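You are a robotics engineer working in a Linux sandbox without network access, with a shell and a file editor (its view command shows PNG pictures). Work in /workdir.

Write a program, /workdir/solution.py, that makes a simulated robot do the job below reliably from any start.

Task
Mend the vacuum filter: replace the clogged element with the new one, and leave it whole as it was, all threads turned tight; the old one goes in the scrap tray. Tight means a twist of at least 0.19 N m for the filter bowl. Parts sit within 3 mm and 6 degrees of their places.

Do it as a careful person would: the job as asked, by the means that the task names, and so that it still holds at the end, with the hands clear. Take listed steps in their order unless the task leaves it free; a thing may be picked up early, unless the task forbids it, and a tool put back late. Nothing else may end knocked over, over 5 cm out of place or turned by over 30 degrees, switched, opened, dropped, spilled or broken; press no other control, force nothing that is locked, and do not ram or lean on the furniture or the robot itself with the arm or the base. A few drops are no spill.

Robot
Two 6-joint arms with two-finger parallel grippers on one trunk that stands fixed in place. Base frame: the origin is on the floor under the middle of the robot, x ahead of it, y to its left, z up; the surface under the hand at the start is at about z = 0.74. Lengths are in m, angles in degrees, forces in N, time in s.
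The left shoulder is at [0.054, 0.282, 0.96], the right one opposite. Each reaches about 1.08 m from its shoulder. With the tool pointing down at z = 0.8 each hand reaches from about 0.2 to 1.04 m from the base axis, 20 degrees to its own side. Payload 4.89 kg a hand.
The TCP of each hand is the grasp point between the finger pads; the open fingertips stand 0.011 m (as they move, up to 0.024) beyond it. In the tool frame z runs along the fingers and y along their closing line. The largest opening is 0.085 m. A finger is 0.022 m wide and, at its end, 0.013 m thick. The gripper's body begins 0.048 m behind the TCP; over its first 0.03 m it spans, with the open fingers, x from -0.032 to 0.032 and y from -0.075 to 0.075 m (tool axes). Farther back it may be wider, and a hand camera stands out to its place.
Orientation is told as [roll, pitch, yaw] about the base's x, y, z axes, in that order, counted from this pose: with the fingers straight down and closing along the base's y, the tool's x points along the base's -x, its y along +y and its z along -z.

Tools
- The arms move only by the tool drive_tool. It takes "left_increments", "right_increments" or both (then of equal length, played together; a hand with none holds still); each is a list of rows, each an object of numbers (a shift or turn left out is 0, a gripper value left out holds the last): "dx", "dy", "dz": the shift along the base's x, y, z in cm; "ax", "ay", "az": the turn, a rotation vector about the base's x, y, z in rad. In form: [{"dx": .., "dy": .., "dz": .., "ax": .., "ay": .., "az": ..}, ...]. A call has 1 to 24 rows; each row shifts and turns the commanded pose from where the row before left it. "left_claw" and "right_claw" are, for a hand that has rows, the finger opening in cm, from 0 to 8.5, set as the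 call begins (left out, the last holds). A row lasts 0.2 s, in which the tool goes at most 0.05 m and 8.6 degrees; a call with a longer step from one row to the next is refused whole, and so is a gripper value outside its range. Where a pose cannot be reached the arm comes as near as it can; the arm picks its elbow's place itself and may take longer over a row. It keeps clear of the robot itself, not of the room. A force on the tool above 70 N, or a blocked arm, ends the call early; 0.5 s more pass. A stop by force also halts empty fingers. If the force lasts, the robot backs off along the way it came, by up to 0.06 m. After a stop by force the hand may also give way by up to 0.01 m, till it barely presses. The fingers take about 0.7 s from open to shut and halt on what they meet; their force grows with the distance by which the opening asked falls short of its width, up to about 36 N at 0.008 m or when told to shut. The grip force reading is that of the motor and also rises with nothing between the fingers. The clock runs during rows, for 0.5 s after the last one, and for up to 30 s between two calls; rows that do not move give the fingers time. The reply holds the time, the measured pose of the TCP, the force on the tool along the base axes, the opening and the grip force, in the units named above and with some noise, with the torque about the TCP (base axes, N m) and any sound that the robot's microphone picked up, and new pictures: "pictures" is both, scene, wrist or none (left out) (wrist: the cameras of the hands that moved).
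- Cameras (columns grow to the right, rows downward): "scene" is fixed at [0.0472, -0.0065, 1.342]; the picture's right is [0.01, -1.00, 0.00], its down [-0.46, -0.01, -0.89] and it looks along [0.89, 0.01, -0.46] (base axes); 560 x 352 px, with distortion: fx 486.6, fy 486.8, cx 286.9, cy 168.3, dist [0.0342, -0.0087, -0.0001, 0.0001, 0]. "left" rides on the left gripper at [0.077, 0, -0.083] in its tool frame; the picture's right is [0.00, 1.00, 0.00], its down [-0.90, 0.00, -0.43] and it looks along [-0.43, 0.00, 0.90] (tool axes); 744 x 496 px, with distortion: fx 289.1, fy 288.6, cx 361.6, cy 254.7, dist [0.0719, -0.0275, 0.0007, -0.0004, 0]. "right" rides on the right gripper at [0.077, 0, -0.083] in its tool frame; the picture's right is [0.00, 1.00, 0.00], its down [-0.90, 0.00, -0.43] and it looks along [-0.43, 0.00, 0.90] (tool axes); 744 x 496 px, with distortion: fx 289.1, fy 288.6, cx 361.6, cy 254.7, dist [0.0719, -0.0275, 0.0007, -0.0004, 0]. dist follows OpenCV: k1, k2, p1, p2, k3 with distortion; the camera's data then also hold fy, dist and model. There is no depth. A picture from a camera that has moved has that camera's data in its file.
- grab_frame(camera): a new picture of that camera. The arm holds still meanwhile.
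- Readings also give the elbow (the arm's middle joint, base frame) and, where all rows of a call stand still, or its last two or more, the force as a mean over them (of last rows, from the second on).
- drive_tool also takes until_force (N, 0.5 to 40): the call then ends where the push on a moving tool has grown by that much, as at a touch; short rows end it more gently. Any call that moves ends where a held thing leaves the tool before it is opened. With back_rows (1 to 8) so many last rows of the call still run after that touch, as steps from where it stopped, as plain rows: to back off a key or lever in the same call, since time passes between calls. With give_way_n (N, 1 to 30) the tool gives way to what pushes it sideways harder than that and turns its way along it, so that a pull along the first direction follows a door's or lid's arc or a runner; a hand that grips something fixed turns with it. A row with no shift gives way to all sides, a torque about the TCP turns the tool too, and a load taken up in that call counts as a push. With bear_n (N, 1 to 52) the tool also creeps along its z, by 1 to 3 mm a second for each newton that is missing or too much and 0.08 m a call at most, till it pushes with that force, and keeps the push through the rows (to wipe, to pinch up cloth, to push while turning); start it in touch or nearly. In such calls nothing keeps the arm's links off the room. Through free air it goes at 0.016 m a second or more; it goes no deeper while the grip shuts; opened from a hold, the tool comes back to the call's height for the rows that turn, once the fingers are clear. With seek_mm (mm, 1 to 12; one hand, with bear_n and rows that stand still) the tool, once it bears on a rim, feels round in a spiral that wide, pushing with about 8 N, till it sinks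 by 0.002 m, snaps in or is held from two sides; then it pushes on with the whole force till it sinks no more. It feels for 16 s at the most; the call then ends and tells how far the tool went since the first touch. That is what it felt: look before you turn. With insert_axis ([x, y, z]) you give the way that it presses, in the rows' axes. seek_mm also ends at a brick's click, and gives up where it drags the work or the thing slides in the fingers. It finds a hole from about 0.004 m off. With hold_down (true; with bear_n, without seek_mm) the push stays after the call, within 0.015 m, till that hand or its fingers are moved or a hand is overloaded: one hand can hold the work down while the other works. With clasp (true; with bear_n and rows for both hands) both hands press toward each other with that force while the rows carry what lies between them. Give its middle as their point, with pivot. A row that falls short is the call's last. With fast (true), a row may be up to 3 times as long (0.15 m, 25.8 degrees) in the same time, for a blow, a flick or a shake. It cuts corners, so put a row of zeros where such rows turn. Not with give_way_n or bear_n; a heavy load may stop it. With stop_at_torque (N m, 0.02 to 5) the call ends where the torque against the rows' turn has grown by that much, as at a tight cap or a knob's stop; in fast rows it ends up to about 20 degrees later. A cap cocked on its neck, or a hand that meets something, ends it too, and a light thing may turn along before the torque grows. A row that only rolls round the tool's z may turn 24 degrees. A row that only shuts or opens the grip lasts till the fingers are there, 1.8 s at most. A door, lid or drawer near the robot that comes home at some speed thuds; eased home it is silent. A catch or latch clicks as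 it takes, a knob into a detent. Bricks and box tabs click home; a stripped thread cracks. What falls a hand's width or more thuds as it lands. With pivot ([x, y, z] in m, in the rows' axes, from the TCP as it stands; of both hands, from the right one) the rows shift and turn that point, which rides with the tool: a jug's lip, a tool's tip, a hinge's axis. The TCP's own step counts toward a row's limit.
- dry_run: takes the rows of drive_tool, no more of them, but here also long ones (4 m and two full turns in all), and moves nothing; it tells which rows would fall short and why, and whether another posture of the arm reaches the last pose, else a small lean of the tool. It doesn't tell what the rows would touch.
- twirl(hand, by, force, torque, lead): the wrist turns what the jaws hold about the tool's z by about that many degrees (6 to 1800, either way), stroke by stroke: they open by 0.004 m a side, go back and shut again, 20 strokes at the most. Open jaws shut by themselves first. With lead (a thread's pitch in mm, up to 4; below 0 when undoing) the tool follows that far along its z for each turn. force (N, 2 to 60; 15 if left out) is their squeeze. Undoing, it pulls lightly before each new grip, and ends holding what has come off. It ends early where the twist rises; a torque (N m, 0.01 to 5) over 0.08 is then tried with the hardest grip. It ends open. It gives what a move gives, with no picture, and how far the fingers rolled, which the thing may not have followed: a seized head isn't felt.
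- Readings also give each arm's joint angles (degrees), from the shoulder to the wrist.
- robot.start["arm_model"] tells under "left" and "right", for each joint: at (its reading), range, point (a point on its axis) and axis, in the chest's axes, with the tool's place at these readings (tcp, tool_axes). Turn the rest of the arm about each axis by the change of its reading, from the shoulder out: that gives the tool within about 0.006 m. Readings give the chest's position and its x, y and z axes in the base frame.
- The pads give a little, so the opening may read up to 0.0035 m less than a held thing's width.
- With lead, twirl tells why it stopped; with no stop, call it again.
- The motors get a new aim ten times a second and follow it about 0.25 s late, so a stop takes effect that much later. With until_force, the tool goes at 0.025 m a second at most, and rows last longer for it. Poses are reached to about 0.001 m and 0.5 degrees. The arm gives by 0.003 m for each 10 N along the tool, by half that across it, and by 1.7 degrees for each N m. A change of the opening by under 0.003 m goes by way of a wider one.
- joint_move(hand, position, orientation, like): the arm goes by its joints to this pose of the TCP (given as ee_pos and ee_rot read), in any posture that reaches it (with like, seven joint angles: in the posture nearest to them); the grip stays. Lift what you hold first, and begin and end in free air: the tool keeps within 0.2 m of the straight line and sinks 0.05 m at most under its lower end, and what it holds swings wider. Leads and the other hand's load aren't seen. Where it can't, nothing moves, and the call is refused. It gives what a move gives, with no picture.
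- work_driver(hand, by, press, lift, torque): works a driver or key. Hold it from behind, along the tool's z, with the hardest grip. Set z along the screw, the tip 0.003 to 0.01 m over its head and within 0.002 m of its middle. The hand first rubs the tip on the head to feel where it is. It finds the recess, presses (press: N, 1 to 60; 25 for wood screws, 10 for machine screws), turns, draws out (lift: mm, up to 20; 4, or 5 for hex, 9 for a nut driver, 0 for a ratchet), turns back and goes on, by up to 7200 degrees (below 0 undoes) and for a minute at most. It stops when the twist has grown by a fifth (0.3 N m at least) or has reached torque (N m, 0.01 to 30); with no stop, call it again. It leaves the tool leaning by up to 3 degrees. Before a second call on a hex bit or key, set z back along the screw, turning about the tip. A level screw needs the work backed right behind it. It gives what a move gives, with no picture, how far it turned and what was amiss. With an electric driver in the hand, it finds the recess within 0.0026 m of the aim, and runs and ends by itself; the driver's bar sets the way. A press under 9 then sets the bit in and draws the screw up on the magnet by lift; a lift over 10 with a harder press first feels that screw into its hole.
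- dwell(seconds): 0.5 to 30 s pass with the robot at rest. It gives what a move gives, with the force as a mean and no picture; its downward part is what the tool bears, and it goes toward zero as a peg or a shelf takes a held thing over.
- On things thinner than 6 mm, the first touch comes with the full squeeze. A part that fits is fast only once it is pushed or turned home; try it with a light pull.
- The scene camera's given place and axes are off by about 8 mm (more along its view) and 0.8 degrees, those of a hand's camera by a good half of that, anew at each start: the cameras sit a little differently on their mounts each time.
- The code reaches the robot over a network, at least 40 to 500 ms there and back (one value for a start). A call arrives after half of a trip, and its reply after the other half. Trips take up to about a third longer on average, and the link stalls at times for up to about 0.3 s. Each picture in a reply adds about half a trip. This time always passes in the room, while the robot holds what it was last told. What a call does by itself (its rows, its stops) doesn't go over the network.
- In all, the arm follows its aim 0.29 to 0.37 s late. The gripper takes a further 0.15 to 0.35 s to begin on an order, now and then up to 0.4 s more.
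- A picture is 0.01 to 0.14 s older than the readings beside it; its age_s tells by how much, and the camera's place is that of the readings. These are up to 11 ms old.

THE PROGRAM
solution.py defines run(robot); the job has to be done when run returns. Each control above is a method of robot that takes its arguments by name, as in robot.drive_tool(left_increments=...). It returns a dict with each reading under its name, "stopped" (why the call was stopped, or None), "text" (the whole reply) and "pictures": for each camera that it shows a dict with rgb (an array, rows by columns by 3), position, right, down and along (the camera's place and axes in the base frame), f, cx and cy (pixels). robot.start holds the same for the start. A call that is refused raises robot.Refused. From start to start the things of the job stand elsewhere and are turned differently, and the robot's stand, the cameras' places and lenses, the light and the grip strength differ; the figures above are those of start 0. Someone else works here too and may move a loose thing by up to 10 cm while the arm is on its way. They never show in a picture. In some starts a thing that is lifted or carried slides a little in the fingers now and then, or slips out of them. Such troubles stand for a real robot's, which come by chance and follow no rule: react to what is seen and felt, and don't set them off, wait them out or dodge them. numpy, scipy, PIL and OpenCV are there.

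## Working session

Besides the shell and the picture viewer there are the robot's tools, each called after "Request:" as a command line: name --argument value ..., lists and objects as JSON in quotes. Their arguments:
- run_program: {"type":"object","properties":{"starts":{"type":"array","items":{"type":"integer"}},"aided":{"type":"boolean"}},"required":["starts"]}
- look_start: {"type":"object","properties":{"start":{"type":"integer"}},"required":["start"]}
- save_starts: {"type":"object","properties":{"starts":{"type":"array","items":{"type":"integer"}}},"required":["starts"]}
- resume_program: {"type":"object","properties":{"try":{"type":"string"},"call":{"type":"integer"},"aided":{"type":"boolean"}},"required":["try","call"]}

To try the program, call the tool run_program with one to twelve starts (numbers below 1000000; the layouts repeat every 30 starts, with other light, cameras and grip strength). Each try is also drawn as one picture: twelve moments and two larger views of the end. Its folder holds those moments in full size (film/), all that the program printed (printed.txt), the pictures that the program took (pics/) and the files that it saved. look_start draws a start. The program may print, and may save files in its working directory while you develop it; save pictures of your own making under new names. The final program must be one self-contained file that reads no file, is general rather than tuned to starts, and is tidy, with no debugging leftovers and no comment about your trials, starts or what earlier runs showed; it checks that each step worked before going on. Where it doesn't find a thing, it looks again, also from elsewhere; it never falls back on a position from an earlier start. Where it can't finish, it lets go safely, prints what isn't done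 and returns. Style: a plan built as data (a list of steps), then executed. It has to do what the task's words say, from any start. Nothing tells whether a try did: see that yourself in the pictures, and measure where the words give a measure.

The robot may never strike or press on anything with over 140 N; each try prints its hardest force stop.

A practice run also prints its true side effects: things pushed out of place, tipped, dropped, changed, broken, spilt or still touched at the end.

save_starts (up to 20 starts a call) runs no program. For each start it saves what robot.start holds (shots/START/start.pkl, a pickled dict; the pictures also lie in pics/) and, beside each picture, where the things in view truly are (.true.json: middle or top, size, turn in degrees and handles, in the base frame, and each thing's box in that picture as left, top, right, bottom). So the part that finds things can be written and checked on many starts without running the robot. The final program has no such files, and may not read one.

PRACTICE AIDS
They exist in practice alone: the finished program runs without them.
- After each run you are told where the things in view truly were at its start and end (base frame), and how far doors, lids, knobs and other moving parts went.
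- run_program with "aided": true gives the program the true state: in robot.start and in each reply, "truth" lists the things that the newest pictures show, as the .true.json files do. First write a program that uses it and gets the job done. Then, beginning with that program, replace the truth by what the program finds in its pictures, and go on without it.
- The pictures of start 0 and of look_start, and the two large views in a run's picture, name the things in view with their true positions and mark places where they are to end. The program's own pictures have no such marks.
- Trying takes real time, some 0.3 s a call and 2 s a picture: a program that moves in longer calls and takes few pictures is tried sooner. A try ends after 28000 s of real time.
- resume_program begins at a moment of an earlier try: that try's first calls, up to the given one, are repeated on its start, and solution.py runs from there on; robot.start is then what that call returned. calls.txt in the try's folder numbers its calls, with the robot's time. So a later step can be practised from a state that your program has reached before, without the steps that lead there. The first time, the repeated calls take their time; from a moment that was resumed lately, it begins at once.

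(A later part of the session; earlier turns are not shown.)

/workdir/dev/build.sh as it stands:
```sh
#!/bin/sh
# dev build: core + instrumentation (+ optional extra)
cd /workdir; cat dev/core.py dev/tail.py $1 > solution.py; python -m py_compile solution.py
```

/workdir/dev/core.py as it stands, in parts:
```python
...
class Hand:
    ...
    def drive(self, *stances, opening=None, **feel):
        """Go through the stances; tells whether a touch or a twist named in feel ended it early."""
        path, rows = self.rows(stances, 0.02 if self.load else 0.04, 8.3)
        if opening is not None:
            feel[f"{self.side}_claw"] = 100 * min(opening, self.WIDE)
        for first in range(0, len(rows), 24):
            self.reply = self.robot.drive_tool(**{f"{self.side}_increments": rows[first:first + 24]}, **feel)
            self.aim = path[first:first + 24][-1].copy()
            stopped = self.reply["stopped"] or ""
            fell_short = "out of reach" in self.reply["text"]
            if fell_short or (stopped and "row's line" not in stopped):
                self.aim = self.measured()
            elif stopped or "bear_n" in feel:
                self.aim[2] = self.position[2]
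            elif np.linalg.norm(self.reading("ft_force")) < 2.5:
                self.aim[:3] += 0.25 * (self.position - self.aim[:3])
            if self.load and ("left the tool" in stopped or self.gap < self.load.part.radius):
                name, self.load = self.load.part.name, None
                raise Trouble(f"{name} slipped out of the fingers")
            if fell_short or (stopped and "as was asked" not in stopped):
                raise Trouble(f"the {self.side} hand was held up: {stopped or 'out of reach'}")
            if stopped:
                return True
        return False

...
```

```bash
cd /workdir; sed -n 700,1200p dev/core.py; cat dev/tail.py
```

```text
        return views

    def calibrate(self, far_views):
        views = far_views + self.look_at(self.scene.seat, 0.115, (-85, -30, 30, 85))
        self.hand.filter_site = self.scene.filter = fit_mount(self.hand, views, self.scene.filter)

    def survey(self):
        """Find the filter, the tray and the leaflet from above, and calibrate the camera."""
        scene, views = self.scene, []
        scene.leaflet = None
        for self.hand in self.hands[::-1]:
            self.park()
        for x, y in LOOKOUTS:
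            self.travel(self.hand.stance([x, y, HIGH], 0))
            views.append(self.hand.look())
            site, fit = find_site(FILTER_MARKS, views, [0.65, 0, 0], 0.5)
            if fit > 0.2:
                break
        else:
            raise Trouble("the filter was not found")
        site[2] = bearing(site) + wrap(2 * (site[2] - bearing(site))) / 2
        for across in (-0.1, 0.1, -0.3, 0.3):
            stance = self.hand.stance(to_world(site, [[0, across, HIGH - BENCH]])[0], site[2])
            while self.hand.spare_reach(stance) < 0.01 and apart(stance, LOOKOUTS[0]) > 0.03:
                stance[:2] += 0.02 * unit(LOOKOUTS[0] - stance[:2])
            self.travel(stance)
            views.append(self.hand.look())
            if across > 0:
                (tray, tray_fit), (leaflet, leaflet_fit) = (find_site(marks, views, site, 0.45)
                                                            for marks in (TRAY_MARKS, LEAFLET_MARKS))
                if tray_fit > 0.5 and leaflet_fit > 0.2:
                    break
        else:
            raise Trouble("the tray or the leaflet was not found")
        scene.filter, scene.tray, scene.leaflet = site, tray, leaflet
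        scene.poses = {part: resting(part, scene.seat) for part in (BOWL, OLD)}
        scene.note(views)
        self.calibrate(views)
        scene.note(views)
        self.last_place = dict.fromkeys((BOWL, OLD, NEW), scene.seat)
        for pose in self.leads_in(NEW, views)[:1]:
            scene.poses[NEW] = pose
        self.surveyed = True

    def leads_in(self, part, views):
        """Poses in wide views that may be the part's, other than those of the other parts."""
        spots = self.scene.suspects(views)
        for other, pose in self.scene.poses.items():
            if other is not part and not (part is BOWL and apart(pose, self.scene.filter) < 0.01):
                spots = spots[apart(spots, pose) > 0.02]
        return [pose for pose, fit in likely_poses(part, views, spots, 12)[:3] if fit > 0.35]

    def leads(self, part):
        """Where to look closely for a part: where it was, then wherever wider and wider looks suggest."""
        if part in self.scene.poses:
            yield self.scene.poses[part]
            self.scene.poses.pop(part, None)
        sweep = to_world(self.scene.filter, [[0, -0.3, 0], [0, 0.3, 0], [-0.05, 0, 0], [0.25, -0.35, 0], [0.25, 0.35, 0]])
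        for middle in [np.array([*self.last_place[part][:2], BENCH]), *sweep]:
            self.take_hand_for(middle)
            try:
                views = self.look_at(middle, 0.3, (-45, 45))
            except Trouble:
                continue
            self.scene.note(views)
            yield from self.leads_in(part, views)

    def locate(self, part, bound_for):
        """Measure a part's pose afresh, with the hand that can take it to where it is bound."""
        for lead in self.leads(part):
            self.take_hand_for(lead, bound_for)
            views = self.look_at(lead[:3], 0.05 + part.height / 2 + 0.02, (-45, 45))
            self.scene.note(views)
            spots = self.scene.ground(lead[:3] + block((-0.02, 0.02), (-0.02, 0.02), (0, 0), spacing=0.004))
            pose, fit = measure(part, views, [lead] + [pose for pose, _ in likely_poses(part, views, spots, 5)[:2]])
            if fit > 0.5 and part.brown in (None, is_brown(pose, views)):
                self.scene.poses[part], self.last_place[part] = pose, pose[:3]
                return pose
        raise Trouble(f"{part.name} was not found")

    def spot_of(self, place):
        return self.scene.tray if place == TRAY else self.scene.filter

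    def on_filter(self, pose):
        return apart(pose, self.scene.filter) < 0.008 and tilt(pose) < 12

    def is_at(self, part, place):
        """Look whether a part is at its place."""
        pose = self.locate(part, self.spot_of(place))
        lift = pose[2] - resting(part, self.scene.ground(pose[:3]), pose[3:])[2]
        if place == TRAY:
            return covers(self.scene.tray, TRAY_HALF, pose, -part.radius) and lift < 0.01
        if place == ASIDE:
            return apart(pose, self.scene.filter) > 0.085 and tilt(pose) < 6 and lift < 0.004
        return self.on_filter(pose) and lift < 0.005 + (THREAD_LENGTH + 0.004 if part is BOWL else 0.0)

    # ---- handling

    def grasps(self, part, pose, righting):
        """Options for gripping a part across its axis such that it can be pitched upright afterwards."""
        lean, facing = tilt(pose) if tilt(pose) > 3 else 0.0, self.scene.filter[2]
        if not lean:
            ways = [(facing + swing, pitch, 0.0, abs(swing) / 120 + abs(pitch) / 8)
                    for swing, pitch in product(range(-90, 91, 15), (0, -12, 12, -22))]
        else:
            ends = [(bearing(pose[3:]), lean)] + ([] if part is BOWL else [(bearing(-pose[3:]), 180 - lean)])
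            ways = [(top + turn + skew, pitch, sense * angle * righting, abs(skew) / 8 + abs(pitch) / 20)
                    for (top, angle), (turn, sense), skew, pitch in
                    product(ends, ((180, 1), (0, -1)), (0, -8, 8), (0, -12, -24, 12, 24, 45, 66))]
        options = []
        for (yaw, pitch, turn, cost), slack in product(ways, (0.022, 0.011)):
            if PITCHES[0] <= pitch + turn <= PITCHES[1]:
                upward = pose[3:] * (1 if part is BOWL or turn == 0 else -np.sign(turn * math.cos(math.radians(yaw - bearing(pose[3:])))))
                point = pose[:3] + (part.grip_height - part.height / 2) * upward * (0.6 if lean > 45 else 1.0)
                point[2] = max(point[2], self.scene.ground(point)[2] + fingertip(2 * part.radius) + 0.006)
                stance = self.hand.stance(point, yaw, pitch)
                options.append((cost + (slack < 0.02), [raised(stance, 0.08), stance], 2 * part.radius + slack))
        return options

    def pick(self, part, righting):
        hand, pose = self.hand, self.scene.poses[part]
        (_, stance), opening = self.choose(self.grasps(part, pose, righting), part)
        self.travel(stance, opening)
        now, fit = climb(likeness(part, [hand.look()], 0.0013, 32), pose, [0.002, 0.002, 0, 0, 0, 0])
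        if fit < 0.35 or apart(now, pose) > 0.005:
            raise Trouble(f"{part.name} is no longer where it was")
        shift = (now - pose) / 3
        if hand.drive(stance + shift, until_force=5):
            raise Trouble(f"a finger met something on the way down to {part.name}")
        hand.shut_on(part)
        self.hold(part, pose + shift)

    def hold(self, part, pose):
        hand = self.hand
        middle, axis = (np.array([pose[:3] - hand.position, pose[3:]]) @ hand.axes) * [1, 0, 1]
        hand.load = Load(part, middle, unit(axis))
        self.scene.poses.pop(part)
        self.scene.bare |= (apart(self.scene.cells, pose) < part.radius + 0.02) & (apart(pose, self.scene.filter) > 0.05)

    def upright_pitch(self):
        """The pitch at which the held part stands upright."""
        part, _, axis = self.hand.load
        pitch = math.degrees(math.atan2(axis[0], -axis[2]))
        return pitch if part is BOWL or PITCHES[0] - 5 <= pitch <= PITCHES[1] + 5 else wrap(pitch + 180)

    def put(self, place):
        """Carry the held part to a place, lower it till it touches and let go."""
        hand, scene, (part, middle, axis) = self.hand, self.scene, self.hand.load
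        pitch = hand.aim[4] if place == TRAY else self.upright_pitch()
        self.rise()
        for _ in range(3):
            if place != SEAT:
                scene.note([hand.look()])
            if place == ASIDE:
                spots = scene.free_spots(part, hand.aim)
            elif place == TRAY:
                offsets = lattice([-0.02, 0, 0.02], [-0.025, 0, 0.025], [TRAY_FLOOR])
                spots = list(zip(20 * apart(offsets, [0, 0]), to_world(scene.tray, offsets)))
            else:
                spots = [(0.0, scene.seat + THREAD_LENGTH * UP * (part is BOWL))]
            options = []
            for (cost, spot), swing in product(spots, range(-150, 151, 30)):
                yaw = scene.filter[2] + swing
                axes = tool_axes(yaw, pitch)
                stance = hand.stance(resting(part, spot, axes @ axis)[:3] - axes @ middle, yaw, pitch)
                cost += abs(swing) / 200 + abs(stance[3] - hand.aim[3]) / 300
                options.append((cost, [raised(stance, 0.06), stance], 2 * part.radius + 0.016))
            (_, stance), _ = self.choose(options)
            arrived = apart(stance, hand.aim) < 0.02
            self.travel(stance)
            if arrived or place != TRAY:
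                break
        if not hand.drive(raised(stance, -0.012), until_force=4):
            raise Trouble(f"{part.name} met nothing where it should have touched down")
        if place == SEAT:
            hand.drive(hand.aim, bear_n=8 if part is BOWL else 14, seek_mm=5, insert_axis=[0, 0, -1])
            self.screwed = 0.0
        axes = tool_axes(*stance[3:])
        scene.poses[part] = np.r_[stance[:3] + axes @ middle, axes @ axis * (1 if part is BOWL else np.sign((axes @ axis)[2]) or 1)]
        hand.let_go(part)
        self.rise()

    def bring(self, part, place):
        """Take a part toward its place; one that has toppled is stood up on the bench first."""
        pose = self.scene.poses[part]
        if part is BOWL and self.on_filter(pose):
            self.unscrew()
        else:
            self.pick(part, righting=place != TRAY)
        try:
            self.put(ASIDE if place == SEAT and abs(self.upright_pitch()) > 25 else place)
        finally:
            self.last_place[part] = self.hand.position

    def regrip_bowl(self, lift, swing):
        """Grip the bowl on its neck anew, lift above its seat, with the hand swung from the front."""
        hand = self.hand
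        stance = hand.stance(self.scene.seat + (BOWL.grip_height + lift) * UP, self.scene.filter[2] + swing)
        if hand.aim[2] > stance[2] + 0.015 or apart(hand.aim, stance) > 0.006:
            self.travel(stance, Hand.WIDE)
            if hand.drive(stance, until_force=5):
                raise Trouble("a finger met something on the way down to the bowl")
        else:
            hand.let_go(BOWL)
            hand.drive(stance)
        hand.shut_on(BOWL)
        return stance

    def unscrew(self):
        """Undo the bowl by half turns till a light pull lifts it; ends holding it."""
        hand, lift = self.hand, max(0.0, self.scene.poses[BOWL][2] - resting(BOWL, self.scene.seat)[2])
        for stroke in range(1, 13):
            stance = self.regrip_bowl(min(lift, THREAD_LENGTH), -90) + [0, 0, THREAD_PITCH / 2, 180, 0, 0]
            lift += THREAD_PITCH / 2
            hand.drive(stance)
            if not hand.drive(raised(stance, 0.012), until_force=6):
                self.thread, self.twist = max(self.thread, 180.0 * stroke), 0.0
                return self.hold(BOWL, resting(BOWL, hand.position - BOWL.grip_height * UP))
        raise Trouble("the bowl does not come off")

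    def screw_on(self):
        """Run the bowl down by half turns under a light push, then twist it tight in small steps."""
        hand = self.hand
        if not self.on_filter(self.scene.poses[BOWL]):
            return self.bring(BOWL, SEAT)
        for _ in range(12):
            stance = self.regrip_bowl(max(0.0, THREAD_LENGTH - THREAD_PITCH * self.screwed / 360), 90)
            stopped = hand.drive(stance - [0, 0, 0, 180, 0, 0], bear_n=5, stop_at_torque=0.15)
            self.screwed += stance[3] - hand.aim[3]
            if not stopped:
                continue
            twists = [0.0]
            while len(twists) < 20 and min(twists[-2:]) < TIGHT and twists[-1] < 1.4 * TIGHT:
                hand.drive(hand.aim - [0, 0, 0, 1.2, 0, 0])
                twists.append(hand.reading("moment")[2])
            self.screwed += 1.2 * len(twists)
            if twists[-1] >= TIGHT:
                break
        else:
            raise Trouble("the bowl turns without getting tight")
        hand.let_go(BOWL)
        self.rise()
        if self.screwed < self.thread - 400:
            self.bring(BOWL, ASIDE)
            raise Trouble("the bowl jammed before it was home")
        self.twist = twists[-1]
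        self.scene.poses[BOWL] = resting(BOWL, self.scene.seat)

    def is_tight(self):
        return self.is_at(BOWL, SEAT) and self.twist >= TIGHT

    def is_surveyed(self):
        return self.surveyed

    def is_clear(self):
        return all(hand.position[2] > HIGH - 0.02 and hand.gap > 0.08 for hand in self.hands)

    def make_safe(self):
        """After trouble: stand what is held on the bench, open the fingers and go up."""
        if self.hand.load:
            try:
                self.put(ASIDE)
            except Trouble:
                if self.hand.load:
                    self.hand.drive(np.r_[self.hand.aim[:2], BENCH, self.hand.aim[3:]], until_force=4)
        self.hand.load = None
        self.hand.drive(self.hand.aim, opening=self.hand.gap + 0.014)
        self.rise()


# ---------------------------------------------------------------- the plan

Step = namedtuple("Step", "goal check action details")
PLAN = [
    Step("find the filter, the tray and the leaflet", Job.is_surveyed, Job.survey, ()),
    Step("unscrew the bowl and stand it aside", Job.is_at, Job.bring, (BOWL, ASIDE)),
    Step("put the clogged element in the scrap tray", Job.is_at, Job.bring, (OLD, TRAY)),
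    Step("seat the new element", Job.is_at, Job.bring, (NEW, SEAT)),
    Step("put the bowl back on its neck", Job.is_at, Job.bring, (BOWL, SEAT)),
    Step("screw the bowl tight", Job.is_tight, Job.screw_on, ()),
    Step("take the hands away", Job.is_clear, Job.park, ()),
]
TRIES = 8


def carry_out(job, step, troubles):
    """Act till the step's check passes; tells whether it did."""
    for _ in range(TRIES):
        try:
            if step.check(job, *step.details):
                return True
            step.action(job, *step.details)
        except troubles as trouble:
            print(f"Trouble while trying to {step.goal}: {trouble}.")
            try:
                job.make_safe()
            except troubles as further:
                print(f"Trouble while letting go: {further}.")
    return False


def run(robot):
    job, troubles = Job(robot), (Trouble, robot.Refused)
    for number, step in enumerate(PLAN):
        if not carry_out(job, step, troubles):
            carry_out(job, PLAN[-1], troubles)
            print("Not done: " + "; ".join(left.goal for left in PLAN[number:-1]) + ".")
            return
    print(f"Done: the new element is in, the old one in the tray, the bowl tight at {job.twist:.2f} N m.")


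# ================= dev instrumentation =================
import pickle, time, builtins, traceback
LOG = open('log.txt', 'w')
def log(*a): builtins.print(*a, file=LOG, flush=True)
def print(*a): log('PRINT', *a); builtins.print(*a)
def rd(x, n=4): return np.round(np.asarray(x, float), n).tolist()
DEV = dict(job=None, n=0, calls=0, truth={}, hook=None)
NAMES = {BOWL: 'filter bowl', OLD: 'clogged element', NEW: 'new element'}
class Proxy:
    def __init__(s, r): s.r = r; s.Refused = r.Refused; s.start = r.start
    def drive_tool(s, **k):
        if DEV['hook']:
            r = DEV['hook'](s.r, k)
            if r is not None: return r
        r = s.r.drive_tool(**k); DEV['calls'] += 1; side = 'left' if 'left_increments' in k else 'right'; g = lambda n: r.get(f'{side}_{n}')
        o = {a: b for a, b in k.items() if 'incr' not in a}
        log(f"  {DEV['calls']} {side[0]} t={r['clock']} n={len(k[side+'_increments'])} {o or ''} p={g('ee_pos')} r={g('ee_rot')} F={g('ft_force')} M={g('moment')} gap={g('finger_gap')}")
        extra = [l for l in r['text'].split('\n') if not l.startswith(('clock', 'left_', 'right_', 'chest', 'right joints', 'left joints'))]
        if extra: log('      TEXT', [e[:260] for e in extra])
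        return r
    def dry_run(s, **k):
        r = s.r.dry_run(**k); DEV['calls'] += 1
        if 'would fall short' in r['text']: log('      DRY', r['text'][:300].replace('\n', ' | '))
        return r
    def grab_frame(s, **k):
        r = s.r.grab_frame(**k); DEV['calls'] += 1; DEV['n'] += 1; h = DEV['job'].hand; t = r.get('truth')
        if isinstance(t, dict): t = t['things']
        for x in t or []: DEV['truth'][x['name']] = x
        p = dict(r['pictures'][k['camera']]); p['jpg'] = cv2.imencode('.png', p.pop('rgb'))[1]
        sc = DEV['job'].scene
        pickle.dump(dict(pic=p, pos=h.position, R=h.axes, gap=h.gap, truth=t, mount=h.mount, tints=list(h.tints), side=h.side, load=h.load and (h.load.part.name, h.load.middle, h.load.axis),
                         sites=(sc.filter, sc.tray, sc.leaflet)), open(f"v{DEV['n']:03d}.pkl", 'wb'))
        log(f"  {DEV['calls']} VIEW v{DEV['n']:03d}")
        return r
def tr(part):
    t = DEV['truth'].get(NAMES[part]); return t and (t['centre'], 'tilt', t['tilt'], 'yaw', t['yaw'])
def watch(name, show):
    f = globals()[name]
    def g(*a, **k):
        t0 = time.time(); r = f(*a, **k); log(f'   * {name} {time.time()-t0:.1f}s', show(a, r)); return r
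    globals()[name] = g
watch('find_site', lambda a, r: ({id(FILTER_MARKS): 'filter', id(TRAY_MARKS): 'tray', id(LEAFLET_MARKS): 'leaflet'}[id(a[0])], rd(r[0], 3), round(r[1], 2)))
watch('fit_mount', lambda a, r: (rd(r), rd(a[0].mount * 1000, 1), tr(OLD)))
watch('measure', lambda a, r: (a[0].name, rd(r[0][:3]), rd(r[0][3:], 2), 'tilt', round(tilt(r[0])), 'fit', round(r[1], 2), 'brown', bool(is_brown(r[0], a[1])), 'TRUE', tr(a[0])))
watch('likely_poses', lambda a, r: (a[0].name, len(a[2]), [(rd(p[:3], 3), round(tilt(p)), round(q, 2)) for p, q in r[:4]]))
def method(name, show=None):
    f = getattr(Job, name)
    def g(s, *a, **k):
        if not show: log('>>', name, *[getattr(x, 'name', x) for x in a]); return f(s, *a, **k)
        t0 = time.time(); r = f(s, *a, **k); log(f'   * {name} {time.time()-t0:.1f}s', show(s, a, r)); return r
    setattr(Job, name, g)
for n in ('pick', 'put', 'unscrew', 'make_safe', 'calibrate'): method(n)
method('choose', lambda s, a, r: (len(a[0]), rd(r[0][-1][:5], 3), round(r[1], 3), 'awk', round(s.awkwardness(r[0][-1], r[1], a[1] if len(a) > 1 else None), 2)))
method('hold', lambda s, a, r: (rd(s.hand.load.middle), rd(s.hand.load.axis, 2)))
_init = Job.__init__
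def init(s, r): _init(s, r); DEV['job'] = s
Job.__init__ = init
_carry = carry_out
def carry_out(job, step, troubles): log('==== STEP', step.goal); return _carry(job, step, troubles)
_run = run
def run(robot):
    t0 = time.process_time()
    try: _run(Proxy(robot))
    except Exception: log(traceback.format_exc()); raise
    log('cpu', time.process_time() - t0)
```

```bash
cd /workdir; sed -i 's/"as was asked" not in stopped/"asked" not in stopped/' dev/core.py; sh dev/build.sh; ls runs | tail -5
```

```text
010_start14
010_start15
010_start7
010_start8
011_start8
```

Request:
run_program --starts '[1]' --aided true

```text
start 1: the program ran to its end; ended at 2508 s after 1096 calls; force stops 1, the hardest at 70 N; side effects: vf bowl is still touched; picture: runs/012_start1/film.png
truly, at the start (base frame, m): new element middle [0.335, -0.189, 0.766], turned -168.0 degrees; filter bowl middle [0.385, 0.0, 0.817], turned -90.0 degrees; clogged element middle [0.385, 0.0, 0.808], turned -90.0 degrees; scrap top [0.365, 0.235, 0.744], turned -90.0 degrees; filter leaflet middle [0.575, 0.006, 0.873], turned -80.0 degrees; white sensor block middle [0.615, -0.32, 0.749], turned 12.0 degrees; wet pulp pot middle [0.415, -0.34, 0.756], turned -103.0 degrees; scrap tray middle [0.365, 0.235, 0.757], turned -90.0 degrees
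truly, at the end (base frame, m): new element middle [0.385, 0.0, 0.808], turned -171.0 degrees; filter bowl middle [0.188, -0.091, 0.724], turned -11.0 degrees; clogged element middle [0.366, 0.221, 0.77], turned -90.0 degrees; scrap top [0.365, 0.235, 0.744], turned -90.0 degrees; wet pulp pot middle [0.415, -0.34, 0.756], turned -103.0 degrees; scrap tray middle [0.365, 0.235, 0.757], turned -90.0 degrees; white sensor block middle [0.615, -0.32, 0.749], turned 12.0 degrees
Trouble while trying to seat the new element: the right hand was held up: stopped in row 1 (right hand): it sank and bears again, or is held from two sides; the commanded pose is now the measured one.
Trouble while trying to screw the bowl tight: the right hand was held up: stopped in row 4 (right hand): the force on the tool passed its limit at 70 N (the readings are from after the stop); the commanded pose is now the measured one.
Trouble while trying to screw the bowl tight: the bowl was not found.
Trouble while trying to screw the bowl tight: the bowl was not found.
Trouble while trying to screw the bowl tight: the bowl was not found.
Trouble while trying to screw the bowl tight: the bowl was not found.
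Trouble while trying to screw the bowl tight: the bowl was not found.
Trouble while trying to screw the bowl tight: the bowl was not found.
Trouble while trying to screw the bowl tight: the bowl was not found.
Not done: screw the bowl tight.
```

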